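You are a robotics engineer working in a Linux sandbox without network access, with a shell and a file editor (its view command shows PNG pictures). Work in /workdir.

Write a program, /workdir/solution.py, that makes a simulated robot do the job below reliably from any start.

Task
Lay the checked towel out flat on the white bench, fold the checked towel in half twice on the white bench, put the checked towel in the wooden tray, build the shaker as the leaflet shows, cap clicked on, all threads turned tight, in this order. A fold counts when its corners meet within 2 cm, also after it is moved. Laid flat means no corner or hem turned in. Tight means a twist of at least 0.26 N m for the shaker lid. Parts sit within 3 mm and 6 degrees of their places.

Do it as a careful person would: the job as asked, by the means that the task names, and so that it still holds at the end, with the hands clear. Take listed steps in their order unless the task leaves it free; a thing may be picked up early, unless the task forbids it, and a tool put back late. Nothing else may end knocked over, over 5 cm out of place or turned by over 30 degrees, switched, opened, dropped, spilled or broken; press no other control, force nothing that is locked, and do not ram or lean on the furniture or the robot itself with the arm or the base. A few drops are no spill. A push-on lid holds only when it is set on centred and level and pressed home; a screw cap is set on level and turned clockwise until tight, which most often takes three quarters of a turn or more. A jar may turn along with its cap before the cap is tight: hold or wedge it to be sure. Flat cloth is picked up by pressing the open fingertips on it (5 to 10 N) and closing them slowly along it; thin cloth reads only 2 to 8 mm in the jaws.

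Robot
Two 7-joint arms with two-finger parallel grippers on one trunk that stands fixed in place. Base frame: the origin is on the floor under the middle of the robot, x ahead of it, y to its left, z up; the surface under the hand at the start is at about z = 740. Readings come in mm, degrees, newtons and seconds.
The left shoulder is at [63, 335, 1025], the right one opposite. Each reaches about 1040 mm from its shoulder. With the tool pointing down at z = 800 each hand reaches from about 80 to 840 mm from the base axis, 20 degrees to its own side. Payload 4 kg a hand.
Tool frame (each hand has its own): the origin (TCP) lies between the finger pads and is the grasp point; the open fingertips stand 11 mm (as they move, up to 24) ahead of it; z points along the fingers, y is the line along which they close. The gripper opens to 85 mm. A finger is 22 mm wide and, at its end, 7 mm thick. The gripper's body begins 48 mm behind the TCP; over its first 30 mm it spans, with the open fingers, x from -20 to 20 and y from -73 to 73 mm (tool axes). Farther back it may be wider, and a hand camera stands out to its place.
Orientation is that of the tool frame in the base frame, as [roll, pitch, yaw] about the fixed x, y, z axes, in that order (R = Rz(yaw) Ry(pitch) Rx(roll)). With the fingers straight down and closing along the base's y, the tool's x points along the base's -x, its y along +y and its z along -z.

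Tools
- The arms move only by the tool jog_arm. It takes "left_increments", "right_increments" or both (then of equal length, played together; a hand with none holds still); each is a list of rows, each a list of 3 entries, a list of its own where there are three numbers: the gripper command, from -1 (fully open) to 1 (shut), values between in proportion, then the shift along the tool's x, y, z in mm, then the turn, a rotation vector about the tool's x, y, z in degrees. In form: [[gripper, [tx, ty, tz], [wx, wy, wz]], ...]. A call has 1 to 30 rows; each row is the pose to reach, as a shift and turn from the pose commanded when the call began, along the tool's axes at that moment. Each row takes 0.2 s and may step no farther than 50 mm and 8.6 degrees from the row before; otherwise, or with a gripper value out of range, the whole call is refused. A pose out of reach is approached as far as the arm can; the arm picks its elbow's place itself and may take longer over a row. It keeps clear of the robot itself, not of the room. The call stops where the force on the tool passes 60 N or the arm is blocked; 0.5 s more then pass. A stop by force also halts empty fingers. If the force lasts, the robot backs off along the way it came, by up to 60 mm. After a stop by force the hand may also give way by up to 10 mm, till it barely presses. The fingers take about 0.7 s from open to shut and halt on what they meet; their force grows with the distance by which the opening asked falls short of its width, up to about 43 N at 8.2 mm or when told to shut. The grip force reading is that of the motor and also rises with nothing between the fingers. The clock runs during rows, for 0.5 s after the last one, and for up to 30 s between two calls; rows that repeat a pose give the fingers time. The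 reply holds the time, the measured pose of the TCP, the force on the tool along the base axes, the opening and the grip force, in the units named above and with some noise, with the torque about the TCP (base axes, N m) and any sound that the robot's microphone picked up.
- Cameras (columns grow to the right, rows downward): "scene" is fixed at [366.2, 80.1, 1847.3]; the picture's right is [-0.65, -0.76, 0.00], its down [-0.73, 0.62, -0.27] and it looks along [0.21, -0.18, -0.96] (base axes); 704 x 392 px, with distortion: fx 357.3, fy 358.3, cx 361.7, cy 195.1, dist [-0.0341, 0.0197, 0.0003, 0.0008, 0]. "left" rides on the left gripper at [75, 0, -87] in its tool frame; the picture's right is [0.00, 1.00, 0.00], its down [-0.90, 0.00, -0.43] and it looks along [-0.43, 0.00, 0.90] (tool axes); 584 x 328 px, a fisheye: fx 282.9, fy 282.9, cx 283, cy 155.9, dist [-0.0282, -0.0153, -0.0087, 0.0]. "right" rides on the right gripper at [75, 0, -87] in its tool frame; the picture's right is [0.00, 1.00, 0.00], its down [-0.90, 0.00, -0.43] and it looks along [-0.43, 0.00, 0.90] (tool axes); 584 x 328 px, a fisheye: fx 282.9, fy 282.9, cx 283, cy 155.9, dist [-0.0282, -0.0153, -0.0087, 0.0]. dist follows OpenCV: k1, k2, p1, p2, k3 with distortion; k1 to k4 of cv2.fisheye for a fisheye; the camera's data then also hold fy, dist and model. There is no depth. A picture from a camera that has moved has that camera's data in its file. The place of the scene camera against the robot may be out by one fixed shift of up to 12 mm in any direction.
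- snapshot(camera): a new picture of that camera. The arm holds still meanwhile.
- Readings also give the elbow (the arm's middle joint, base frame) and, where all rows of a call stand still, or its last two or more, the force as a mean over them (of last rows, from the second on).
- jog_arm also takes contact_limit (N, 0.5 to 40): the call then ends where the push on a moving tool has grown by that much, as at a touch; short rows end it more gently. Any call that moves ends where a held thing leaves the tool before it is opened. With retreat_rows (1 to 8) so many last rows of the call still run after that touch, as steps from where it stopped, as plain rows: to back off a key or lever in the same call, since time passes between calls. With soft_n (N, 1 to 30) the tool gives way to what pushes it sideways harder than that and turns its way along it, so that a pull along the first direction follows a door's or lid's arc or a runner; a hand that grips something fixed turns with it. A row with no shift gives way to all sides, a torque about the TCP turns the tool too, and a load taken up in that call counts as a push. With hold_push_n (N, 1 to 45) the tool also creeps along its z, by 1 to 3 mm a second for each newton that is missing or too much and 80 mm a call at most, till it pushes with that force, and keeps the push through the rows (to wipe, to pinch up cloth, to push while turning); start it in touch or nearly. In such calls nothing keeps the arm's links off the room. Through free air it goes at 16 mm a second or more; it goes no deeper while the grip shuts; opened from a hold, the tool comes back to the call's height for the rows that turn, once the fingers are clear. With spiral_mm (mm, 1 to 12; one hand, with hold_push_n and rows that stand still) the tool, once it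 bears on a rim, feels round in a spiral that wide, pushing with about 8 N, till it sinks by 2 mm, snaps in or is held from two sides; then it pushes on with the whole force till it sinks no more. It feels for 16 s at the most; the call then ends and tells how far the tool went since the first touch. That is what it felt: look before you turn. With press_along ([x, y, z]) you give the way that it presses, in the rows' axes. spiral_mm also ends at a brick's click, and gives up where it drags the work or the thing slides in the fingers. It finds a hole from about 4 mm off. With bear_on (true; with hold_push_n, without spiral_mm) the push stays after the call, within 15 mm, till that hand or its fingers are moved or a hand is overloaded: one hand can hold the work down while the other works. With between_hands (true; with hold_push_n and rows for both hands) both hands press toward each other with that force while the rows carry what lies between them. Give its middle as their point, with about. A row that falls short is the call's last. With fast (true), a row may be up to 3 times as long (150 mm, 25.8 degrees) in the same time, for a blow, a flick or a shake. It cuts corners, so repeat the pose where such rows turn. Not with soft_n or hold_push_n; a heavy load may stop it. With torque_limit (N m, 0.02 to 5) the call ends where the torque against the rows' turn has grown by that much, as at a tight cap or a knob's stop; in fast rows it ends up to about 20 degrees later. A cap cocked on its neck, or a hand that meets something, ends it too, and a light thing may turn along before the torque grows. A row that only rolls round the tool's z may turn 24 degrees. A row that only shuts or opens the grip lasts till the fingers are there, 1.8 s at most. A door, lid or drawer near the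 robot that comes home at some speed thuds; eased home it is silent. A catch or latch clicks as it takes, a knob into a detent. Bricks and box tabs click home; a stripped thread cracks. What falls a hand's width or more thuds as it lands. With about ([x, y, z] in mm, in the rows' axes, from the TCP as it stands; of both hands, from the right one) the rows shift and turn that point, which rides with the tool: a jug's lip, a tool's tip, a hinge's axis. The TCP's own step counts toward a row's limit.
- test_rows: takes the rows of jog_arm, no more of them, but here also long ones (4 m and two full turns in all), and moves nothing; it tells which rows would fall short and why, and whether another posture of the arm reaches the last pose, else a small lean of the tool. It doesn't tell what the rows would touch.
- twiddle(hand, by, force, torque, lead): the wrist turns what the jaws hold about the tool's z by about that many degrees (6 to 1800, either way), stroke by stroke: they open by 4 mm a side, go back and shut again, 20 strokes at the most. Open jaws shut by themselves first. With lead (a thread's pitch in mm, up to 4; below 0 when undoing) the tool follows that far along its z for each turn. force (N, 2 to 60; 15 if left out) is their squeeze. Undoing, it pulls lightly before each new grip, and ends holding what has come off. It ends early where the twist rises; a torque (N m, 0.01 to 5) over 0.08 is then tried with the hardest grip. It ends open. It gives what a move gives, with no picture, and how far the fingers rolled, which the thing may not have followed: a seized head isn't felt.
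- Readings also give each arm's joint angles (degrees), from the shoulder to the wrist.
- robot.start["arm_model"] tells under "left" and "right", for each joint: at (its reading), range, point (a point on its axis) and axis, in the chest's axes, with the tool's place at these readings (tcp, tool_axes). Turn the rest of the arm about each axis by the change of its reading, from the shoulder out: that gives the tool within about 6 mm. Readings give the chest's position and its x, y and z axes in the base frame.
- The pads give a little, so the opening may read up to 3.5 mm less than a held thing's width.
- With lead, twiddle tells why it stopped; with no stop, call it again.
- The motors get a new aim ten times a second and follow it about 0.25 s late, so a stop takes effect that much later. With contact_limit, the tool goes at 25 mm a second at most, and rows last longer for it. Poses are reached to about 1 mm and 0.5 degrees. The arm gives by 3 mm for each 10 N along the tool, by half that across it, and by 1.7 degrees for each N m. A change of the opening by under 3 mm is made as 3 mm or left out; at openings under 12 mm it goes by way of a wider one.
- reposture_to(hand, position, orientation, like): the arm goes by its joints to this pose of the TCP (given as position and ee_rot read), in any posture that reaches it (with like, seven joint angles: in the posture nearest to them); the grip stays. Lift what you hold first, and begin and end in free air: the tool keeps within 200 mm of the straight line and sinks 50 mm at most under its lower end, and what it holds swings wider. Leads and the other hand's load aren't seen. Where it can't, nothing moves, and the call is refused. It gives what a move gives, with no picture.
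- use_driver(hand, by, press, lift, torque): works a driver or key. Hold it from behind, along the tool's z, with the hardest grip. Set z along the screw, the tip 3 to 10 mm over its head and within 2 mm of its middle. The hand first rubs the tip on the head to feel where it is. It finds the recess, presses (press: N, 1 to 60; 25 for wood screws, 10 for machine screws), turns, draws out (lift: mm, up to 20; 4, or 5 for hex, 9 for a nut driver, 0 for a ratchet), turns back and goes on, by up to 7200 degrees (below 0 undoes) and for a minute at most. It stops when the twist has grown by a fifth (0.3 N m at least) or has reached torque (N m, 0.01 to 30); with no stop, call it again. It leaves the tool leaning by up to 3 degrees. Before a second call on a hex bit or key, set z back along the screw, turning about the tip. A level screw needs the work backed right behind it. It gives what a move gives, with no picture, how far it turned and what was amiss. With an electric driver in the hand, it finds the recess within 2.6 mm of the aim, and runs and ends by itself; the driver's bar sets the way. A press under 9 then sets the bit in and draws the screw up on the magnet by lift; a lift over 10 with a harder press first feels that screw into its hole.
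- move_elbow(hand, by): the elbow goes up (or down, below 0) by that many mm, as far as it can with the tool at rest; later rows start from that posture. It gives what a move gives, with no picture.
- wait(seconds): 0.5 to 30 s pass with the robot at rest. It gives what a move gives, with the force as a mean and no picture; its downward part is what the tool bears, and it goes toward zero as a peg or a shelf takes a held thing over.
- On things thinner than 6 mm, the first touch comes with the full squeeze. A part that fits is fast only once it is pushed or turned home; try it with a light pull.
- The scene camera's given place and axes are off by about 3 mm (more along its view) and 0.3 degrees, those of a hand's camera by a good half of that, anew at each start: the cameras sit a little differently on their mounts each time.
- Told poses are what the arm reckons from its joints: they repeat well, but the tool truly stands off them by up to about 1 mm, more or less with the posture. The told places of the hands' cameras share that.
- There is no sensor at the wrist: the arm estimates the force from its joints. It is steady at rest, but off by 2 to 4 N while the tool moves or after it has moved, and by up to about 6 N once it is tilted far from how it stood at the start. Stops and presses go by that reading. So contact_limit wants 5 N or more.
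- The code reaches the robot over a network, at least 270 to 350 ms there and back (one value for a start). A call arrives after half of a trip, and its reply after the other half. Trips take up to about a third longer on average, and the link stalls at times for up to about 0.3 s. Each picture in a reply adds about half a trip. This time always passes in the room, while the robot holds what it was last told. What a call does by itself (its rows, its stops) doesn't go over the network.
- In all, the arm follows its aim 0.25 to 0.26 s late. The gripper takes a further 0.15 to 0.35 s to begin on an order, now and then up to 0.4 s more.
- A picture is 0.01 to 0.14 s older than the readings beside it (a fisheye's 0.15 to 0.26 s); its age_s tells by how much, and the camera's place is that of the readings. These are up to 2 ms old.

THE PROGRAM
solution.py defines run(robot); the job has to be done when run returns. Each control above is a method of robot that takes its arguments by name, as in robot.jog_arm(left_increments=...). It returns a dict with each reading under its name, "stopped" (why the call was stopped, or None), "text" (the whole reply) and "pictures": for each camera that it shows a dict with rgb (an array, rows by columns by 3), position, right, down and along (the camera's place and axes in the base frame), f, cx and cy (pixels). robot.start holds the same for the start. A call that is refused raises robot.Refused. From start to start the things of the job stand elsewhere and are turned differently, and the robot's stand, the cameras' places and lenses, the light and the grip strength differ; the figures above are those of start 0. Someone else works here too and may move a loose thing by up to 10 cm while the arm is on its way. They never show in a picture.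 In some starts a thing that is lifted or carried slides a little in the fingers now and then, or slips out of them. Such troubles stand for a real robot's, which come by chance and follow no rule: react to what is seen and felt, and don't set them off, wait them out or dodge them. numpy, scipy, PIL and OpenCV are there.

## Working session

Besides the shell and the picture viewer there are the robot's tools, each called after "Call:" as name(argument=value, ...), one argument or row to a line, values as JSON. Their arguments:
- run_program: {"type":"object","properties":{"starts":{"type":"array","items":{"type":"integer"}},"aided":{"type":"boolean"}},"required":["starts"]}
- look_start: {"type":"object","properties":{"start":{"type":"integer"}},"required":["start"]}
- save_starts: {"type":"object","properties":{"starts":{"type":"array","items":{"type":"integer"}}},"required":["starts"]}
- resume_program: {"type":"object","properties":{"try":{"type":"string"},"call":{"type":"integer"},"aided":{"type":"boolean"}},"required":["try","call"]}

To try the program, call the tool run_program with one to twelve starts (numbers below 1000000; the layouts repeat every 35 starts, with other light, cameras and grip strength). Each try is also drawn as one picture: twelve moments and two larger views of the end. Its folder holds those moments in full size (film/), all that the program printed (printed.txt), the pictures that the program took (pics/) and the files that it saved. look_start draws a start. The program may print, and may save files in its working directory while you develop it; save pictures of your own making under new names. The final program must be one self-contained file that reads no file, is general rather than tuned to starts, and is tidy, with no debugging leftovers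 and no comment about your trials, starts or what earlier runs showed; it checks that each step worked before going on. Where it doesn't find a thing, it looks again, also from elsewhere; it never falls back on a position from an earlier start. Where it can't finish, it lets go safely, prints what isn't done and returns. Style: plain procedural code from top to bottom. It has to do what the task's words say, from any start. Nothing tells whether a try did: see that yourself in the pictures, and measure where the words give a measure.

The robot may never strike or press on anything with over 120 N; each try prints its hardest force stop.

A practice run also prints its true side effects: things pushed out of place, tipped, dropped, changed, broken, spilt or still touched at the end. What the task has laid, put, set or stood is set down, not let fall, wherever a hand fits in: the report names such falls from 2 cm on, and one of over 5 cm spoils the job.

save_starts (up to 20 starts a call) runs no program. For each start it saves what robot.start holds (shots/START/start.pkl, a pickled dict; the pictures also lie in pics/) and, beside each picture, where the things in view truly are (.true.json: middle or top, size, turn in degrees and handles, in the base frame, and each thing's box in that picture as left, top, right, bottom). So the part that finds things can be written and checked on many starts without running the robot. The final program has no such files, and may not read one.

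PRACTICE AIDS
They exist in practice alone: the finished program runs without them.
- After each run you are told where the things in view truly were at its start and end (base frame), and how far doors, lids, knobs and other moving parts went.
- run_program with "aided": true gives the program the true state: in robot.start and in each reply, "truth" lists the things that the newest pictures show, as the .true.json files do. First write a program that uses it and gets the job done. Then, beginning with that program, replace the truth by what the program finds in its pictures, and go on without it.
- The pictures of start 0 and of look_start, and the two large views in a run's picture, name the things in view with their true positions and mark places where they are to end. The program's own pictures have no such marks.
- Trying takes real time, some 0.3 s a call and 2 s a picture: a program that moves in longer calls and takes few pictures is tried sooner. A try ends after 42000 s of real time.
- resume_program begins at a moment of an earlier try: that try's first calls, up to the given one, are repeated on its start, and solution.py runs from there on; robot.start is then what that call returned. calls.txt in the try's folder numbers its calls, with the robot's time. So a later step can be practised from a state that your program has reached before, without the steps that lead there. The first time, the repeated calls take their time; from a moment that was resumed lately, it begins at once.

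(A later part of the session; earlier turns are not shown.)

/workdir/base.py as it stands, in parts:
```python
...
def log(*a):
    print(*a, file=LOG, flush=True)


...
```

```bash
cd /workdir; python mock.py runs/023_start5 5 2>&1 | grep -A1 solution.py | head -12 | cut -c1-170; tail -3 /tmp/w/log.txt | cut -c1-200; grep -n 'TW' /tmp/w/log.txt | cut -c1-200
```

```text
  File "/workdir/solution.py", line 663, in main
    stow(o, v, T, c)
--
  File "/workdir/solution.py", line 631, in stow
    if scoop('left', sp - [0, 10 * k], 0, np.array([0, -1.]), v['in2'] + 18, v['in2'], v['th2'], 6): break
--
  File "/workdir/solution.py", line 516, in scoop
    glide({h: (top[0] + 50 * UP, top[1])}, g0)
--
  File "/workdir/solution.py", line 355, in glide
    n = max(len(line(pos(h), rot(h), p, r, 0)) for h, (p, r) in goals.items())
  File "/workdir/solution.py", line 355, in <genexpr>
    >> 
   TW f2 66 [[416, 14, 741], [420, -299, 743], [432, -326, 741], [412, -11, 743]] 0.52 762.0
   >> spine [569.  nan] [ 539.  -234.5]
13:   TW start 6 [[397, -7, 744], [636, -179, 743], [773, -348, 741], [538, -153, 742]] 0.57 762.0
44:   TW l1 17 [[677, 10, 742], [693, -300, 743], [499, -365, 759], [529, -143, 741]] 0.57 762.0
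58:   TW l2 pinched 22 [[677, 10, 742], [693, -300, 743], [499, -365, 759], [529, -143, 741]] 0.57 762.0
78:   TW flat 30 [[851, -9, 750], [836, -313, 742], [384, -304, 741], [398, 11, 741]] 1.0 762.0
114:   TW f1 42 [[416, 14, 741], [420, -299, 743], [432, -326, 741], [412, -11, 743]] 0.52 762.0
125:   TW c open 47 [[416, 14, 741], [420, -299, 743], [432, -326, 741], [412, -11, 743]] 0.52 762.0
129:   TW c shut 49 [[416, 14, 741], [420, -299, 743], [432, -326, 741], [412, -11, 743]] 0.52 762.0
142:   TW f2 pinched 55 [[416, 14, 741], [420, -299, 743], [432, -326, 741], [412, -11, 743]] 0.52 762.0
146:   TW f2 dragged 57 [[416, 14, 741], [420, -299, 743], [432, -326, 741], [412, -11, 743]] 0.52 762.0
151:   TW f2 laid 60 [[416, 14, 741], [420, -299, 743], [432, -326, 741], [412, -11, 743]] 0.52 762.0
163:   TW f2 66 [[416, 14, 741], [420, -299, 743], [432, -326, 741], [412, -11, 743]] 0.52 762.0
```

Call:
run_program(
  starts=[0,9,24,20,11,7,27,1,12,2,5,17],
  aided=true,
)

```text
start 0: the program ran to its end; ended at 199 s after 81 calls; force stops 0; side effects: none; picture: runs/024_start0/film.png
truly, at the start (base frame, mm): checked towel middle [554.0, -120.0, 743.0], its own corners [[347.0, 43.0, 744.0], [586.0, -129.0, 743.0], [723.0, -298.0, 741.0], [488.0, -103.0, 742.0]], 57% lying open; white bench top [680.0, 210.0, 740.0], turned -90.0 degrees; linen tray top [576.0, 215.0, 746.0], turned -75.0 degrees; shaker bottle middle [656.0, -438.0, 823.0], turned -16.0 degrees; wire mixing ball middle [441.0, -326.0, 768.0], turned -88.0 degrees; strainer middle [531.0, -323.0, 767.0], turned -88.0 degrees; carry ring middle [533.0, -407.0, 752.0], turned -88.0 degrees; shaker lid middle [409.0, -460.0, 764.0], turned -154.0 degrees; spout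 cap middle [663.0, -356.0, 758.0], turned 114.0 degrees; grey draining board middle [533.0, -365.0, 746.0], turned -88.0 degrees; wooden tray middle [576.0, 215.0, 752.0], turned -75.0 degrees
truly, at the end (base frame, mm): checked towel middle [579.0, 191.0, 751.0], its own corners [[456.0, 133.0, 752.0], [481.0, 111.0, 747.0], [480.0, 109.0, 749.0], [476.0, 104.0, 750.0]], 27% lying open; white bench top [680.0, 210.0, 740.0], turned -90.0 degrees; linen tray top [576.0, 215.0, 746.0], turned -75.0 degrees; shaker bottle middle [656.0, -438.0, 823.0], turned -16.0 degrees; wire mixing ball middle [441.0, -326.0, 768.0], turned -88.0 degrees; strainer middle [531.0, -323.0, 767.0], turned -88.0 degrees; carry ring middle [533.0, -407.0, 752.0], turned -88.0 degrees; shaker lid middle [409.0, -460.0, 764.0], turned -154.0 degrees; spout cap middle [663.0, -356.0, 758.0], turned 114.0 degrees; wooden tray middle [576.0, 215.0, 752.0], turned -75.0 degrees; grey draining board middle [533.0, -365.0, 746.0], turned -88.0 degrees; pink t-shirt middle [521.0, 483.0, 773.0], its own corners (two of the hem, then the upper outer ends) [[516.0, 485.0, 768.0], [520.0, 457.0, 741.0], [539.0, 532.0, 741.0], [565.0, 384.0, 741.0]], the middle of its top edge [593.0, 473.0, 742.0], 18% lying open; shaker leaflet middle [896.0, -166.0, 873.0], turned -96.0 degrees

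start 9: the program ran to its end; ended at 186 s after 80 calls; force stops 0; side effects: none; picture: runs/024_start9/film.png
truly, at the start (base frame, mm): checked towel middle [504.0, -220.0, 743.0], its own corners [[297.0, -57.0, 744.0], [536.0, -229.0, 743.0], [673.0, -398.0, 741.0], [438.0, -203.0, 742.0]], 57% lying open; white bench top [630.0, 110.0, 740.0], turned -90.0 degrees; linen tray top [483.0, 143.0, 746.0], turned -94.0 degrees; shaker bottle middle [601.0, -507.0, 823.0], turned 33.0 degrees; wire mixing ball middle [379.0, -415.0, 768.0], turned -90.0 degrees; strainer middle [469.0, -415.0, 767.0], turned -90.0 degrees; carry ring middle [468.0, -499.0, 752.0], turned -90.0 degrees; shaker lid middle [371.0, -499.0, 767.0], turned -90.0 degrees; spout cap middle [554.0, -415.0, 758.0], turned -90.0 degrees; wooden tray middle [483.0, 143.0, 752.0], turned -94.0 degrees; grey draining board middle [469.0, -457.0, 746.0], turned -90.0 degrees; shaker leaflet middle [805.0, -263.0, 873.0], turned -89.0 degrees
truly, at the end (base frame, mm): checked towel middle [478.0, 109.0, 754.0], its own corners [[346.0, 86.0, 750.0], [363.0, 74.0, 747.0], [362.0, 76.0, 748.0], [354.0, 46.0, 768.0]], 29% lying open; white bench top [630.0, 110.0, 740.0], turned -90.0 degrees; linen tray top [483.0, 143.0, 746.0], turned -94.0 degrees; shaker bottle middle [601.0, -507.0, 823.0], turned 33.0 degrees; wire mixing ball middle [379.0, -415.0, 768.0], turned -90.0 degrees; strainer middle [469.0, -415.0, 767.0], turned -90.0 degrees; carry ring middle [468.0, -499.0, 752.0], turned -90.0 degrees; shaker lid middle [371.0, -499.0, 767.0], turned -90.0 degrees; spout cap middle [554.0, -415.0, 758.0], turned -90.0 degrees; wooden tray middle [483.0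, 143.0, 752.0], turned -94.0 degrees; grey draining board middle [469.0, -457.0, 746.0], turned -90.0 degrees; pink t-shirt middle [471.0, 383.0, 773.0], its own corners (two of the hem, then the upper outer ends) [[466.0, 385.0, 768.0], [470.0, 357.0, 741.0], [489.0, 432.0, 741.0], [515.0, 284.0, 741.0]], the middle of its top edge [543.0, 373.0, 742.0], 18% lying open; shaker leaflet middle [805.0, -263.0, 873.0], turned -89.0 degrees

start 24: the program ran to its end; ended at 203 s after 81 calls; force stops 0; side effects: none; picture: runs/024_start24/film.png
truly, at the start (base frame, mm): checked towel middle [504.0, -170.0, 743.0], its own corners [[297.0, -7.0, 744.0], [536.0, -179.0, 743.0], [673.0, -348.0, 741.0], [438.0, -153.0, 742.0]], 57% lying open; white bench top [630.0, 160.0, 740.0], turned -90.0 degrees; linen tray top [548.0, 128.0, 746.0], turned -99.0 degrees; shaker bottle middle [550.0, -448.0, 823.0], turned -90.0 degrees; wire mixing ball middle [370.0, -368.0, 768.0], turned -90.0 degrees; strainer middle [647.0, -388.0, 759.0], turned 102.0 degrees; carry ring middle [467.0, -454.0, 752.0], turned 167.0 degrees; shaker lid middle [375.0, -457.0, 767.0], turned -180.0 degrees; spout cap middle [680.0, -467.0, 750.0], turned -64.0 degrees; wooden tray middle [548.0, 128.0, 752.0], turned -99.0 degrees; grey draining board middle [460.0, -410.0, 746.0], turned -90.0 degrees
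truly, at the end (base frame, mm): checked towel middle [539.0, 91.0, 754.0], its own corners [[405.0, 106.0, 763.0], [417.0, 55.0, 749.0], [414.0, 59.0, 750.0], [413.0, 56.0, 752.0]], 27% lying open; white bench top [630.0, 160.0, 740.0], turned -90.0 degrees; linen tray top [548.0, 129.0, 746.0], turned -98.0 degrees; shaker bottle middle [550.0, -448.0, 823.0], turned -90.0 degrees; wire mixing ball middle [370.0, -368.0, 768.0], turned -90.0 degrees; strainer middle [647.0, -388.0, 759.0], turned 102.0 degrees; carry ring middle [467.0, -454.0, 752.0], turned 167.0 degrees; shaker lid middle [375.0, -457.0, 767.0], turned -180.0 degrees; spout cap middle [680.0, -467.0, 750.0], turned -64.0 degrees; wooden tray middle [548.0, 129.0, 752.0], turned -98.0 degrees; grey draining board middle [460.0, -410.0, 746.0], turned -90.0 degrees; pink t-shirt middle [471.0, 433.0, 773.0], its own corners (two of the hem, then the upper outer ends) [[466.0, 435.0, 768.0], [470.0, 407.0, 741.0], [489.0, 482.0, 741.0], [515.0, 334.0, 741.0]], the middle of its top edge [543.0, 423.0, 742.0], 18% lying open; shaker leaflet middle [832.0, -263.0, 873.0], turned -85.0 degrees

start 20: the program ran to its end; ended at 224 s after 90 calls; force stops 0; side effects: none; picture: runs/024_start20/film.png
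truly, at the start (base frame, mm): checked towel middle [454.0, -170.0, 743.0], its own corners [[247.0, -7.0, 744.0], [486.0, -179.0, 743.0], [623.0, -348.0, 741.0], [388.0, -153.0, 742.0]], 57% lying open; white bench top [580.0, 160.0, 740.0], turned -90.0 degrees; linen tray top [465.0, 153.0, 746.0], turned -93.0 degrees; shaker bottle middle [637.0, -453.0, 815.0], turned 126.0 degrees; wire mixing ball middle [359.0, -403.0, 767.0], turned -75.0 degrees; strainer middle [398.0, -375.0, 767.0], turned -94.0 degrees; carry ring middle [390.0, -458.0, 752.0], turned -94.0 degrees; shaker lid middle [245.0, -492.0, 763.0], turned 131.0 degrees; spout cap middle [268.0, -394.0, 758.0], turned 14.0 degrees; grey draining board middle [395.0, -416.0, 746.0], turned -94.0 degrees; wooden tray middle [465.0, 153.0, 752.0], turned -93.0 degrees; shaker leaflet middle [762.0, -171.0, 873.0], turned -93.0 degrees
truly, at the end (base frame, mm): checked towel middle [330.0, 59.0, 751.0], its own corners [[358.0, 140.0, 752.0], [214.0, 143.0, 706.0], [215.0, 108.0, 662.0], [316.0, 43.0, 768.0]], 39% lying open; white bench top [580.0, 160.0, 740.0], turned -90.0 degrees; linen tray top [465.0, 156.0, 746.0], turned -94.0 degrees; shaker bottle middle [637.0, -453.0, 815.0], turned 126.0 degrees; wire mixing ball middle [359.0, -403.0, 767.0], turned -75.0 degrees; strainer middle [398.0, -375.0, 767.0], turned -94.0 degrees; carry ring middle [390.0, -458.0, 752.0], turned -94.0 degrees; shaker lid middle [245.0, -492.0, 763.0], turned 131.0 degrees; spout cap middle [268.0, -394.0, 758.0], turned 14.0 degrees; wooden tray middle [465.0, 156.0, 752.0], turned -94.0 degrees; grey draining board middle [395.0, -416.0, 746.0], turned -94.0 degrees; pink t-shirt middle [421.0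, 433.0, 773.0], its own corners (two of the hem, then the upper outer ends) [[416.0, 435.0, 768.0], [420.0, 407.0, 741.0], [439.0, 482.0, 741.0], [465.0, 334.0, 741.0]], the middle of its top edge [493.0, 423.0, 742.0], 18% lying open; shaker leaflet middle [762.0, -171.0, 873.0], turned -93.0 degrees

start 11: the program ran to its end; ended at 232 s after 82 calls; force stops 0; side effects: none; picture: runs/024_start11/film.png
truly, at the start (base frame, mm): checked towel middle [504.0, -220.0, 743.0], its own corners [[297.0, -57.0, 744.0], [536.0, -229.0, 743.0], [673.0, -398.0, 741.0], [438.0, -203.0, 742.0]], 57% lying open; white bench top [630.0, 110.0, 740.0], turned -90.0 degrees; linen tray top [595.0, 62.0, 746.0], turned -88.0 degrees; shaker bottle middle [550.0, -451.0, 823.0], turned -75.0 degrees; wire mixing ball middle [338.0, -453.0, 767.0], turned 34.0 degrees; strainer middle [460.0, -418.0, 767.0], turned -90.0 degrees; carry ring middle [458.0, -502.0, 752.0], turned -90.0 degrees; shaker lid middle [343.0, -545.0, 764.0], turned 120.0 degrees; spout cap middle [663.0, -490.0, 750.0], turned 34.0 degrees; grey draining board middle [460.0, -460.0, 746.0], turned -90.0 degrees; wooden tray middle [595.0, 62.0, 752.0], turned -88.0 degrees
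truly, at the end (base frame, mm): checked towel middle [609.0, 19.0, 754.0], its own corners [[504.0, 46.0, 760.0], [495.0, -40.0, 755.0], [497.0, -37.0, 756.0], [504.0, -10.0, 753.0]], 21% lying open; white bench top [630.0, 110.0, 740.0], turned -90.0 degrees; linen tray top [595.0, 62.0, 746.0], turned -88.0 degrees; shaker bottle middle [556.0, -452.0, 823.0], turned -75.0 degrees; wire mixing ball middle [340.0, -452.0, 767.0], turned 34.0 degrees; strainer middle [476.0, -425.0, 767.0], turned -105.0 degrees; carry ring middle [464.0, -502.0, 752.0], turned -91.0 degrees; shaker lid middle [343.0, -545.0, 764.0], turned 119.0 degrees; spout cap middle [663.0, -490.0, 750.0], turned 34.0 degrees; wooden tray middle [595.0, 62.0, 752.0], turned -88.0 degrees; grey draining board middle [466.0, -460.0, 746.0], turned -91.0 degrees; shaker leaflet middle [830.0, -311.0, 873.0], turned -88.0 degrees; pink t-shirt middle [471.0, 383.0, 773.0], its own corners (two of the hem, then the upper outer ends) [[466.0, 385.0, 768.0], [470.0, 357.0, 741.0], [489.0, 432.0, 741.0], [515.0, 284.0, 741.0]], the middle of its top edge [543.0, 373.0, 742.0], 18% lying open

start 7: the program ran to its end; ended at 201 s after 80 calls; force stops 0; side effects: none; picture: runs/024_start7/film.png
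truly, at the start (base frame, mm): checked towel middle [554.0, -120.0, 743.0], its own corners [[347.0, 43.0, 744.0], [586.0, -129.0, 743.0], [723.0, -298.0, 741.0], [488.0, -103.0, 742.0]], 57% lying open; white bench top [680.0, 210.0, 740.0], turned -90.0 degrees; linen tray top [652.0, 212.0, 746.0], turned -116.0 degrees; shaker bottle middle [618.0, -389.0, 823.0], turned -174.0 degrees; wire mixing ball middle [386.0, -332.0, 767.0], turned -121.0 degrees; strainer middle [503.0, -319.0, 767.0], turned -91.0 degrees; carry ring middle [501.0, -403.0, 752.0], turned -91.0 degrees; shaker lid middle [404.0, -402.0, 767.0], turned -91.0 degrees; spout cap middle [588.0, -320.0, 758.0], turned -91.0 degrees; grey draining board middle [503.0, -361.0, 746.0], turned -91.0 degrees; wooden tray middle [652.0, 212.0, 752.0], turned -116.0 degrees
truly, at the end (base frame, mm): checked towel middle [647.0, 172.0, 754.0], its own corners [[522.0, 175.0, 768.0], [525.0, 168.0, 750.0], [525.0, 168.0, 751.0], [509.0, 134.0, 759.0]], 29% lying open; white bench top [680.0, 210.0, 740.0], turned -90.0 degrees; linen tray top [652.0, 212.0, 746.0], turned -116.0 degrees; shaker bottle middle [618.0, -389.0, 823.0], turned -174.0 degrees; wire mixing ball middle [386.0, -332.0, 767.0], turned -121.0 degrees; strainer middle [504.0, -320.0, 767.0], turned -92.0 degrees; carry ring middle [501.0, -403.0, 752.0], turned -91.0 degrees; shaker lid middle [404.0, -402.0, 767.0], turned -91.0 degrees; spout cap middle [588.0, -320.0, 758.0], turned -91.0 degrees; wooden tray middle [652.0, 212.0, 752.0], turned -116.0 degrees; grey draining board middle [503.0, -361.0, 746.0], turned -91.0 degrees; pink t-shirt middle [521.0, 483.0, 773.0], its own corners (two of the hem, then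 the upper outer ends) [[516.0, 485.0, 768.0], [520.0, 457.0, 741.0], [539.0, 532.0, 741.0], [565.0, 384.0, 741.0]], the middle of its top edge [593.0, 473.0, 742.0], 18% lying open; shaker leaflet middle [874.0, -229.0, 873.0], turned -92.0 degrees

start 27: the program ran to its end; ended at 207 s after 83 calls; force stops 0; side effects: none; picture: runs/024_start27/film.png
truly, at the start (base frame, mm): checked towel middle [604.0, -70.0, 743.0], its own corners [[397.0, 93.0, 744.0], [636.0, -79.0, 743.0], [773.0, -248.0, 741.0], [538.0, -53.0, 742.0]], 57% lying open; white bench top [730.0, 260.0, 740.0], turned -90.0 degrees; linen tray top [641.0, 288.0, 746.0], turned -82.0 degrees; shaker bottle middle [646.0, -349.0, 823.0], turned -88.0 degrees; wire mixing ball middle [464.0, -275.0, 768.0], turned -88.0 degrees; strainer middle [554.0, -272.0, 767.0], turned -88.0 degrees; carry ring middle [555.0, -356.0, 752.0], turned -88.0 degrees; shaker lid middle [404.0, -348.0, 764.0], turned 65.0 degrees; spout cap middle [828.0, -358.0, 750.0], turned -16.0 degrees; grey draining board middle [555.0, -314.0, 746.0], turned -88.0 degrees; wooden tray middle [641.0, 288.0, 752.0], turned -82.0 degrees
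truly, at the end (base frame, mm): checked towel middle [638.0, 260.0, 752.0], its own corners [[522.0, 277.0, 765.0], [534.0, 191.0, 748.0], [532.0, 190.0, 749.0], [524.0, 188.0, 752.0]], 26% lying open; white bench top [730.0, 260.0, 740.0], turned -90.0 degrees; linen tray top [641.0, 288.0, 746.0], turned -82.0 degrees; shaker bottle middle [646.0, -349.0, 823.0], turned -88.0 degrees; wire mixing ball middle [464.0, -275.0, 768.0], turned -88.0 degrees; strainer middle [554.0, -272.0, 767.0], turned -88.0 degrees; carry ring middle [555.0, -356.0, 752.0], turned -88.0 degrees; shaker lid middle [404.0, -348.0, 764.0], turned 65.0 degrees; spout cap middle [828.0, -358.0, 750.0], turned -16.0 degrees; wooden tray middle [641.0, 288.0, 752.0], turned -82.0 degrees; grey draining board middle [555.0, -314.0, 746.0], turned -88.0 degrees; pink t-shirt middle [571.0, 533.0, 773.0], its own corners (two of the hem, then the upper outer ends) [[566.0, 535.0, 768.0], [570.0, 507.0, 741.0], [589.0, 582.0, 741.0], [615.0, 434.0, 741.0]], the middle of its top edge [643.0, 523.0, 742.0], 18% lying open

start 1: the program ran to its end; ended at 233 s after 90 calls; force stops 0; side effects: none; picture: runs/024_start1/film.png
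truly, at the start (base frame, mm): checked towel middle [604.0, -120.0, 743.0], its own corners [[397.0, 43.0, 744.0], [636.0, -129.0, 743.0], [773.0, -298.0, 741.0], [538.0, -103.0, 742.0]], 57% lying open; white bench top [730.0, 210.0, 740.0], turned -90.0 degrees; linen tray top [607.0, 223.0, 746.0], turned -98.0 degrees; shaker bottle middle [650.0, -398.0, 823.0], turned -90.0 degrees; wire mixing ball middle [470.0, -318.0, 768.0], turned -90.0 degrees; strainer middle [560.0, -318.0, 767.0], turned -90.0 degrees; carry ring middle [558.0, -402.0, 752.0], turned -90.0 degrees; shaker lid middle [446.0, -442.0, 765.0], turned -126.0 degrees; spout cap middle [748.0, -433.0, 750.0], turned 161.0 degrees; grey draining board middle [560.0, -360.0, 746.0], turned -90.0 degrees
truly, at the end (base frame, mm): checked towel middle [518.0, 204.0, 759.0], its own corners [[512.0, 171.0, 756.0], [364.0, 210.0, 733.0], [354.0, 205.0, 728.0], [475.0, 166.0, 788.0]], 31% lying open; white bench top [730.0, 210.0, 740.0], turned -90.0 degrees; linen tray top [607.0, 223.0, 746.0], turned -98.0 degrees; shaker bottle middle [650.0, -398.0, 823.0], turned -90.0 degrees; wire mixing ball middle [470.0, -318.0, 768.0], turned -90.0 degrees; strainer middle [560.0, -318.0, 767.0], turned -90.0 degrees; carry ring middle [558.0, -402.0, 752.0], turned -90.0 degrees; shaker lid middle [446.0, -442.0, 765.0], turned -126.0 degrees; spout cap middle [748.0, -433.0, 750.0], turned 161.0 degrees; wooden tray middle [607.0, 223.0, 752.0], turned -98.0 degrees; grey draining board middle [560.0, -360.0, 746.0], turned -90.0 degrees; pink t-shirt middle [571.0, 483.0, 773.0], its own corners (two of the hem, then the upper outer ends) [[566.0, 485.0, 768.0], [570.0, 457.0, 741.0], [589.0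, 532.0, 741.0], [615.0, 384.0, 741.0]], the middle of its top edge [643.0, 473.0, 742.0], 18% lying open; shaker leaflet middle [938.0, -220.0, 873.0], turned -84.0 degrees

start 12: the program ran to its end; ended at 190 s after 80 calls; force stops 0; side effects: none; picture: runs/024_start12/film.png
truly, at the start (base frame, mm): checked towel middle [554.0, -120.0, 743.0], its own corners [[347.0, 43.0, 744.0], [586.0, -129.0, 743.0], [723.0, -298.0, 741.0], [488.0, -103.0, 742.0]], 57% lying open; white bench top [680.0, 210.0, 740.0], turned -90.0 degrees; linen tray top [601.0, 196.0, 746.0], turned -94.0 degrees; shaker bottle middle [692.0, -368.0, 815.0], turned -129.0 degrees; wire mixing ball middle [430.0, -367.0, 767.0], turned 108.0 degrees; strainer middle [517.0, -321.0, 767.0], turned -87.0 degrees; carry ring middle [567.0, -411.0, 752.0], turned 131.0 degrees; shaker lid middle [422.0, -444.0, 767.0], turned -91.0 degrees; spout cap middle [346.0, -375.0, 750.0], turned 140.0 degrees; grey draining board middle [519.0, -363.0, 746.0], turned -87.0 degrees; wooden tray middle [601.0, 196.0, 752.0], turned -94.0 degrees
truly, at the end (base frame, mm): checked towel middle [578.0, 146.0, 757.0], its own corners [[458.0, 129.0, 776.0], [459.0, 121.0, 747.0], [460.0, 123.0, 749.0], [457.0, 112.0, 767.0]], 25% lying open; white bench top [680.0, 210.0, 740.0], turned -90.0 degrees; linen tray top [601.0, 196.0, 746.0], turned -94.0 degrees; shaker bottle middle [692.0, -368.0, 815.0], turned -129.0 degrees; wire mixing ball middle [430.0, -367.0, 767.0], turned 108.0 degrees; strainer middle [517.0, -321.0, 767.0], turned -87.0 degrees; carry ring middle [567.0, -411.0, 752.0], turned 131.0 degrees; shaker lid middle [422.0, -444.0, 767.0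], turned -91.0 degrees; spout cap middle [346.0, -375.0, 750.0], turned 140.0 degrees; wooden tray middle [601.0, 196.0, 752.0], turned -94.0 degrees; grey draining board middle [519.0, -363.0, 746.0], turned -87.0 degrees; pink t-shirt middle [521.0, 483.0, 773.0], its own corners (two of the hem, then the upper outer ends) [[516.0, 485.0, 768.0], [520.0, 457.0, 741.0], [539.0, 532.0, 741.0], [565.0, 384.0, 741.0]], the middle of its top edge [593.0, 473.0, 742.0], 18% lying open; shaker leaflet middle [870.0, -174.0, 873.0], turned -83.0 degrees

start 2: the program ran to its end; ended at 207 s after 79 calls; force stops 0; side effects: none; picture: runs/024_start2/film.png
truly, at the start (base frame, mm): checked towel middle [604.0, -220.0, 743.0], its own corners [[397.0, -57.0, 744.0], [636.0, -229.0, 743.0], [773.0, -398.0, 741.0], [538.0, -203.0, 742.0]], 57% lying open; white bench top [730.0, 110.0, 740.0], turned -90.0 degrees; linen tray top [698.0, 138.0, 746.0], turned -99.0 degrees; shaker bottle middle [668.0, -516.0, 823.0], turned -124.0 degrees; wire mixing ball middle [470.0, -418.0, 768.0], turned -90.0 degrees; strainer middle [560.0, -418.0, 767.0], turned -90.0 degrees; carry ring middle [558.0, -502.0, 752.0], turned -90.0 degrees; shaker lid middle [427.0, -483.0, 767.0], turned -173.0 degrees; spout cap middle [472.0, -562.0, 750.0], turned -161.0 degrees; wooden tray middle [698.0, 138.0, 752.0], turned -99.0 degrees; grey draining board middle [560.0, -460.0, 746.0], turned -90.0 degrees
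truly, at the end (base frame, mm): checked towel middle [484.0, -207.0, 745.0], its own corners [[357.0, -265.0, 745.0], [368.0, -243.0, 741.0], [370.0, -250.0, 741.0], [363.0, -270.0, 738.0]], 27% lying open; white bench top [730.0, 110.0, 740.0], turned -90.0 degrees; linen tray top [698.0, 138.0, 746.0], turned -99.0 degrees; shaker bottle middle [668.0, -516.0, 823.0], turned -124.0 degrees; wire mixing ball middle [470.0, -418.0, 768.0], turned -90.0 degrees; strainer middle [560.0, -418.0, 767.0], turned -90.0 degrees; carry ring middle [558.0, -502.0, 752.0], turned -90.0 degrees; shaker lid middle [427.0, -483.0, 767.0], turned -173.0 degrees; spout cap middle [472.0, -562.0, 750.0], turned -161.0 degrees; wooden tray middle [698.0, 138.0, 752.0], turned -99.0 degrees; grey draining board middle [560.0, -460.0, 746.0], turned -90.0 degrees; shaker leaflet middle [943.0, -322.0, 873.0], turned -91.0 degrees; pink t-shirt middle [571.0, 383.0, 773.0], its own corners (two of the hem, then the upper outer ends) [[566.0, 385.0, 768.0], [570.0, 357.0, 741.0], [589.0, 432.0, 741.0], [615.0, 284.0, 741.0]], the middle of its top edge [643.0, 373.0, 742.0], 18% lying open
EXC RuntimeError: lost

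start 5: the program ran to its end; ended at 237 s after 87 calls; force stops 0; side effects: none; picture: runs/024_start5/film.png
truly, at the start (base frame, mm): checked towel middle [604.0, -170.0, 743.0], its own corners [[397.0, -7.0, 744.0], [636.0, -179.0, 743.0], [773.0, -348.0, 741.0], [538.0, -153.0, 742.0]], 57% lying open; white bench top [730.0, 160.0, 740.0], turned -90.0 degrees; linen tray top [548.0, 141.0, 746.0], turned -89.0 degrees; shaker bottle middle [650.0, -448.0, 823.0], turned -90.0 degrees; wire mixing ball middle [401.0, -376.0, 759.0], turned -83.0 degrees; strainer middle [560.0, -368.0, 767.0], turned -90.0 degrees; carry ring middle [558.0, -452.0, 752.0], turned -90.0 degrees; shaker lid middle [462.0, -452.0, 767.0], turned -90.0 degrees; spout cap middle [783.0, -435.0, 750.0], turned 170.0 degrees; wooden tray middle [548.0, 141.0, 752.0], turned -89.0 degrees; grey draining board middle [560.0, -410.0, 746.0], turned -90.0 degrees
truly, at the end (base frame, mm): checked towel middle [566.0, 85.0, 757.0], its own corners [[472.0, -12.0, 752.0], [458.0, 64.0, 758.0], [475.0, 46.0, 747.0], [473.0, 1.0, 754.0]], 28% lying open; white bench top [730.0, 160.0, 740.0], turned -90.0 degrees; linen tray top [548.0, 141.0, 746.0], turned -89.0 degrees; shaker bottle middle [650.0, -448.0, 823.0], turned -90.0 degrees; wire mixing ball middle [401.0, -376.0, 759.0], turned -83.0 degrees; strainer middle [560.0, -368.0, 767.0], turned -90.0 degrees; carry ring middle [558.0, -452.0, 752.0], turned -90.0 degrees; shaker lid middle [462.0, -452.0, 767.0], turned -90.0 degrees; spout cap middle [783.0, -435.0, 750.0], turned 170.0 degrees; wooden tray middle [548.0, 141.0, 752.0], turned -89.0 degrees; grey draining board middle [560.0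, -410.0, 746.0], turned -90.0 degrees; shaker leaflet middle [935.0, -255.0, 873.0], turned -94.0 degrees; pink t-shirt middle [571.0, 433.0, 773.0], its own corners (two of the hem, then the upper outer ends) [[566.0, 435.0, 768.0], [570.0, 407.0, 741.0], [589.0, 482.0, 741.0], [615.0, 334.0, 741.0]], the middle of its top edge [643.0, 423.0, 742.0], 18% lying open

start 17: the program ran to its end; ended at 190 s after 78 calls; force stops 0; side effects: none; picture: runs/024_start17/film.png
truly, at the start (base frame, mm): checked towel middle [454.0, -220.0, 743.0], its own corners [[247.0, -57.0, 744.0], [486.0, -229.0, 743.0], [623.0, -398.0, 741.0], [388.0, -203.0, 742.0]], 57% lying open; white bench top [580.0, 110.0, 740.0], turned -90.0 degrees; linen tray top [469.0, 131.0, 746.0], turned -78.0 degrees; shaker bottle middle [495.0, -505.0, 823.0], turned -90.0 degrees; wire mixing ball middle [315.0, -424.0, 768.0], turned -90.0 degrees; strainer middle [596.0, -502.0, 759.0], turned -90.0 degrees; carry ring middle [404.0, -509.0, 752.0], turned -90.0 degrees; shaker lid middle [307.0, -508.0, 767.0], turned -90.0 degrees; spout cap middle [628.0, -424.0, 750.0], turned -145.0 degrees; grey draining board middle [405.0, -467.0, 746.0], turned -90.0 degrees; wooden tray middle [469.0, 131.0, 752.0], turned -78.0 degrees
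truly, at the end (base frame, mm): checked towel middle [478.0, 102.0, 752.0], its own corners [[361.0, 37.0, 756.0], [373.0, 34.0, 747.0], [372.0, 31.0, 749.0], [367.0, 28.0, 751.0]], 26% lying open; white bench top [580.0, 110.0, 740.0], turned -90.0 degrees; linen tray top [469.0, 131.0, 746.0], turned -78.0 degrees; shaker bottle middle [495.0, -505.0, 823.0], turned -90.0 degrees; wire mixing ball middle [315.0, -424.0, 768.0], turned -90.0 degrees; strainer middle [596.0, -502.0, 759.0], turned -90.0 degrees; carry ring middle [404.0, -509.0, 752.0], turned -90.0 degrees; shaker lid middle [307.0, -508.0, 767.0], turned -90.0 degrees; spout cap middle [628.0, -424.0, 750.0], turned -145.0 degrees; wooden tray middle [469.0, 131.0, 752.0], turned -78.0 degrees; grey draining board middle [405.0, -467.0, 746.0], turned -90.0 degrees; pink t-shirt middle [421.0, 383.0, 773.0], its own corners (two of the hem, then the upper outer ends) [[416.0, 385.0, 768.0], [420.0, 357.0, 741.0], [439.0, 432.0, 741.0], [465.0, 284.0, 741.0]], the middle of its top edge [493.0, 373.0, 742.0], 18% lying open; shaker leaflet middle [785.0, -276.0, 873.0], turned -92.0 degrees
```

```bash
cd /workdir; cat > sm2.py <<'E'
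import sys,re,json,numpy as np,itertools
for run in sys.argv[1:]:
    print('==',run[-9:],end=' ')
    for l in open(run+'/log.txt'):
        m=re.match(r'\s+TW (.*) (\d+) (\[\[.*\]\]) (\S+) (\S+)',l)
        if m:
            T=np.array(json.loads(m[3]));d=lambda i,j,n=2:','.join('%d'%v for v in(T[i]-T[j])[:n])
            if m[1]=='flat': print('flat',m[4],*['%d'%np.linalg.norm(T[i]-T[j]) for i,j in((0,1),(3,2),(0,3),(1,2))],end='; ')
            elif m[1] in('f1',): print('f1 AD',d(0,3),'BC',d(1,2),end='')
            elif m[1] in('c shut','f2 dragged'): print('\n  ',m[1],'AD',d(0,3,3),'z',T[0][2],'AB',d(0,1),'BC',d(1,2),end='')
            elif m[1] in('f2 laid','f2','t pinched','t laid','stowed'): print('\n  ',m[1],'A-C',d(0,2,3),'D-C',d(3,2,3),'B-C',d(1,2),'max %d'%max(np.linalg.norm(a-b) for a,b in itertools.combinations(T,2)),end='')
        elif 'NIP scoop' in l or 'NIP corner' in l: print(' [',*l.split()[1:3],']',end='')
        elif re.search('stopped|meet|Refus|Error',l): print('\n    !!',l.strip()[-90:],end='')
    print()
E
python sm2.py runs/024_start{0,9,24,20,11,7,27,1,12,2,5,17}
```

```text
== 24_start0 flat 1.0 313 316 454 450; f1 AD 5,9 BC -1,9 [ corner 2.7 ]
   c shut AD 2,2,3 z 774 AB -8,280 BC 3,8 [ scoop 4.4 ]
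   f2 dragged AD 1,2,2 z 812 AB 48,252 BC 0,8
   f2 laid A-C 1,13,40 D-C -1,14,35 B-C -1,8 max 43
   f2 A-C 2,61,16 D-C -5,-9,2 B-C -1,8 max 71 [ scoop 3.6 ]
   t pinched A-C -2,80,24 D-C -5,-7,2 B-C -1,8 max 89
   t laid A-C -23,25,2 D-C -4,-4,1 B-C 1,3 max 34
   stowed A-C -24,24,3 D-C -4,-5,1 B-C 1,2 max 35
== 24_start9 flat 0.97 311 315 439 441; f1 AD 5,8 BC -1,7 [ corner 2.7 ]
   c shut AD 4,0,-1 z 759 AB -6,290 BC 1,8 [ scoop 6.2 ]
   f2 dragged AD 4,1,-1 z 797 AB 36,250 BC -2,5
   f2 laid A-C -2,12,25 D-C -5,13,23 B-C -2,5 max 27
   f2 A-C -10,-4,4 D-C -4,-31,0 B-C -2,6 max 37 [ scoop 2.0 ]
   t pinched A-C -9,-4,3 D-C -2,-32,0 B-C -2,5 max 37
   t laid A-C -15,11,2 D-C -8,-29,21 B-C 1,-1 max 44
   stowed A-C -16,10,2 D-C -8,-30,20 B-C 1,-2 max 44
== 4_start24 flat 0.99 303 313 454 429; f1 AD 5,10 BC 1,11 [ corner 2.8 ]
   c shut AD 4,1,1 z 766 AB -6,288 BC 2,10 [ scoop 2.5 ]
   f2 dragged AD 4,2,1 z 804 AB 56,248 BC 1,8
   f2 laid A-C 3,20,35 D-C -1,21,31 B-C 0,8 max 40
   f2 A-C -4,-1,12 D-C -3,-7,1 B-C -1,7 max 14 [ scoop 3.9 ]
   t pinched A-C -12,27,6 D-C -1,-7,1 B-C 0,7 max 36
   t laid A-C -9,47,13 D-C -1,-3,2 B-C 3,-4 max 54
   stowed A-C -9,47,13 D-C -1,-3,2 B-C 3,-4 max 54
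== 4_start20 flat 0.98 303 315 448 444; f1 AD 0,10 BC -1,13 [ corner 2.8 ]
   c shut AD 7,-9,-20 z 751 AB -1,261 BC 1,12 [ scoop 0.0 ] [ scoop 0.0 ] [ scoop 0.0 ]
   f2 dragged AD 13,-7,-17 z 793 AB 113,78 BC 4,7
   f2 laid A-C 28,23,190 D-C 14,15,205 B-C -1,7 max 206
   f2 A-C 7,10,194 D-C 2,2,184 B-C 1,12 max 194 [ scoop 2.0 ]
   t pinched A-C 21,10,193 D-C 5,-12,181 B-C 3,13 max 194
   t laid A-C 148,24,104 D-C 104,-64,106 B-C 1,34 max 182
   stowed A-C 143,32,90 D-C 101,-65,106 B-C -1,35 max 171
== 4_start11 flat 1.0 302 316 445 458; f1 AD 8,10 BC -1,10 [ corner 2.5 ]
   c shut AD 4,2,3 z 769 AB -1,291 BC 0,10 [ scoop 2.0 ]
   f2 dragged AD 4,2,3 z 808 AB 38,257 BC -3,2
   f2 laid A-C -8,5,34 D-C -12,5,29 B-C -3,3 max 35
   f2 A-C 22,5,60 D-C 6,0,28 B-C -3,3 max 65 [ scoop 2.8 ]
   t pinched A-C 15,73,7 D-C 15,16,12 B-C -3,1 max 74
   t laid A-C 7,83,5 D-C 8,27,-3 B-C -2,-3 max 86
   stowed A-C 7,83,4 D-C 7,27,-3 B-C -2,-3 max 86
== 24_start7 flat 1.0 291 314 450 444; f1 AD 4,5 BC -2,12 [ corner 2.9 ]
   c shut AD 4,0,-2 z 759 AB -10,289 BC 5,11 [ scoop 2.5 ]
   f2 dragged AD 4,1,-1 z 797 AB 49,252 BC 1,9
   f2 laid A-C 2,13,24 D-C -2,12,24 B-C -2,5 max 27
   f2 A-C 1,-2,10 D-C -5,-35,-10 B-C -2,7 max 43 [ scoop 2.1 ]
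   t pinched A-C -1,-2,8 D-C -5,-35,-9 B-C -2,6 max 41
   t laid A-C -3,7,16 D-C -16,-34,7 B-C 0,1 max 43
   stowed A-C -3,7,17 D-C -16,-34,8 B-C 0,0 max 43
== 4_start27 flat 1.0 306 314 455 440; f1 AD 2,8 BC 1,9 [ corner 2.9 ]
   c shut AD 2,1,1 z 773 AB -3,280 BC 3,7 [ scoop 4.8 ]
   f2 dragged AD 1,1,1 z 813 AB 50,258 BC 0,7
   f2 laid A-C 3,16,42 D-C 1,16,39 B-C 0,6 max 45
   f2 A-C 0,57,20 D-C 6,46,30 B-C 0,6 max 60 [ scoop 5.1 ]
   t pinched A-C -3,74,25 D-C 1,49,28 B-C -1,7 max 78
   t laid A-C -8,85,17 D-C -7,-2,2 B-C 3,0 max 88
   stowed A-C -10,87,16 D-C -8,-2,3 B-C 2,1 max 89
== 24_start1 flat 1.0 309 315 445 439; f1 AD 3,10 BC -1,12 [ corner 2.4 ]
   c shut AD 9,3,3 z 771 AB -1,276 BC 1,12 [ scoop 0.0 ] [ scoop 0.0 ] [ scoop 0.0 ]
   f2 dragged AD 9,3,3 z 811 AB 47,230 BC 0,9
   f2 laid A-C -11,10,151 D-C -20,11,145 B-C -2,9 max 151
   f2 A-C -5,-7,135 D-C -13,-9,136 B-C -1,8 max 136 [ scoop 2.1 ]
   t pinched A-C -11,23,173 D-C -11,-5,161 B-C -1,8 max 174
   t laid A-C 172,-28,37 D-C 135,-37,68 B-C 9,5 max 178
   stowed A-C 158,-34,28 D-C 121,-39,60 B-C 10,5 max 164
== 4_start12 flat 0.97 311 314 433 442; f1 AD 6,7 BC 0,8 [ corner 2.7 ]
   c shut AD 3,1,0 z 772 AB -2,278 BC 2,8 [ scoop 4.2 ]
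   f2 dragged AD 3,1,0 z 811 AB 52,252 BC -1,7
   f2 laid A-C 5,20,40 D-C 2,21,37 B-C -1,7 max 45
   f2 A-C -13,-20,8 D-C -8,-32,-6 B-C -1,7 max 39 [ scoop 3.4 ]
   t pinched A-C -18,-11,3 D-C -6,-34,-4 B-C -1,7 max 41
   t laid A-C -6,7,27 D-C -5,-13,17 B-C -2,-3 max 30
   stowed A-C -2,6,27 D-C -3,-11,18 B-C -1,-2 max 30
== 24_start2 flat 1.0 308 315 453 440; f1 AD 6,10 BC -2,8 [ corner 2.9 ]
   c shut AD 8,3,4 z 770 AB 4,287 BC -1,8 [ scoop 3.6 ]
   f2 dragged AD 8,3,3 z 809 AB 52,266 BC -1,6
   f2 laid A-C 6,16,41 D-C -2,17,35 B-C -1,7 max 44
   f2 A-C -7,-5,9 D-C -7,-13,0 B-C -2,7 max 20 [ scoop 0.0 ] [ scoop 0.8 ]
   t pinched A-C -13,-15,4 D-C -7,-20,-3 B-C -2,7 max 27
    !! raise RuntimeError("lost")
    !! RuntimeError: lost
== 24_start5 flat 1.0 286 313 457 442; f1 AD 0,15 BC -15,21 [ corner 2.7 ]
   c shut AD 5,5,8 z 772 AB 5,288 BC -15,20 [ scoop 2.0 ]
   f2 dragged AD 5,5,8 z 812 AB 1,270 BC -20,9
   f2 laid A-C -11,-13,37 D-C -15,-11,26 B-C -15,13 max 40
   f2 A-C -15,9,24 D-C -16,-12,12 B-C -18,12 max 29 [ scoop 2.0 ]
   t pinched A-C -16,7,24 D-C -16,-15,8 B-C -19,13 max 29
   t laid A-C -2,-59,5 D-C -1,-46,8 B-C -16,18 max 78
   stowed A-C -3,-58,5 D-C -2,-45,7 B-C -17,18 max 77
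== 4_start17 flat 1.0 295 316 453 447; f1 AD 2,7 BC 0,14 [ corner 2.4 ]
   c shut AD 2,1,0 z 768 AB -7,274 BC 1,13 [ scoop 2.1 ]
   f2 dragged AD 2,1,0 z 806 AB 79,228 BC 0,6
   f2 laid A-C 5,16,34 D-C 2,16,31 B-C 0,6 max 37
   f2 A-C 1,-1,10 D-C -5,-4,5 B-C 0,6 max 13 [ scoop 3.3 ]
   t pinched A-C -7,7,7 D-C -6,-3,2 B-C 0,6 max 12
   t laid A-C -12,7,6 D-C -5,-3,1 B-C 1,4 max 15
   stowed A-C -11,6,7 D-C -5,-3,2 B-C 1,3 max 15
```

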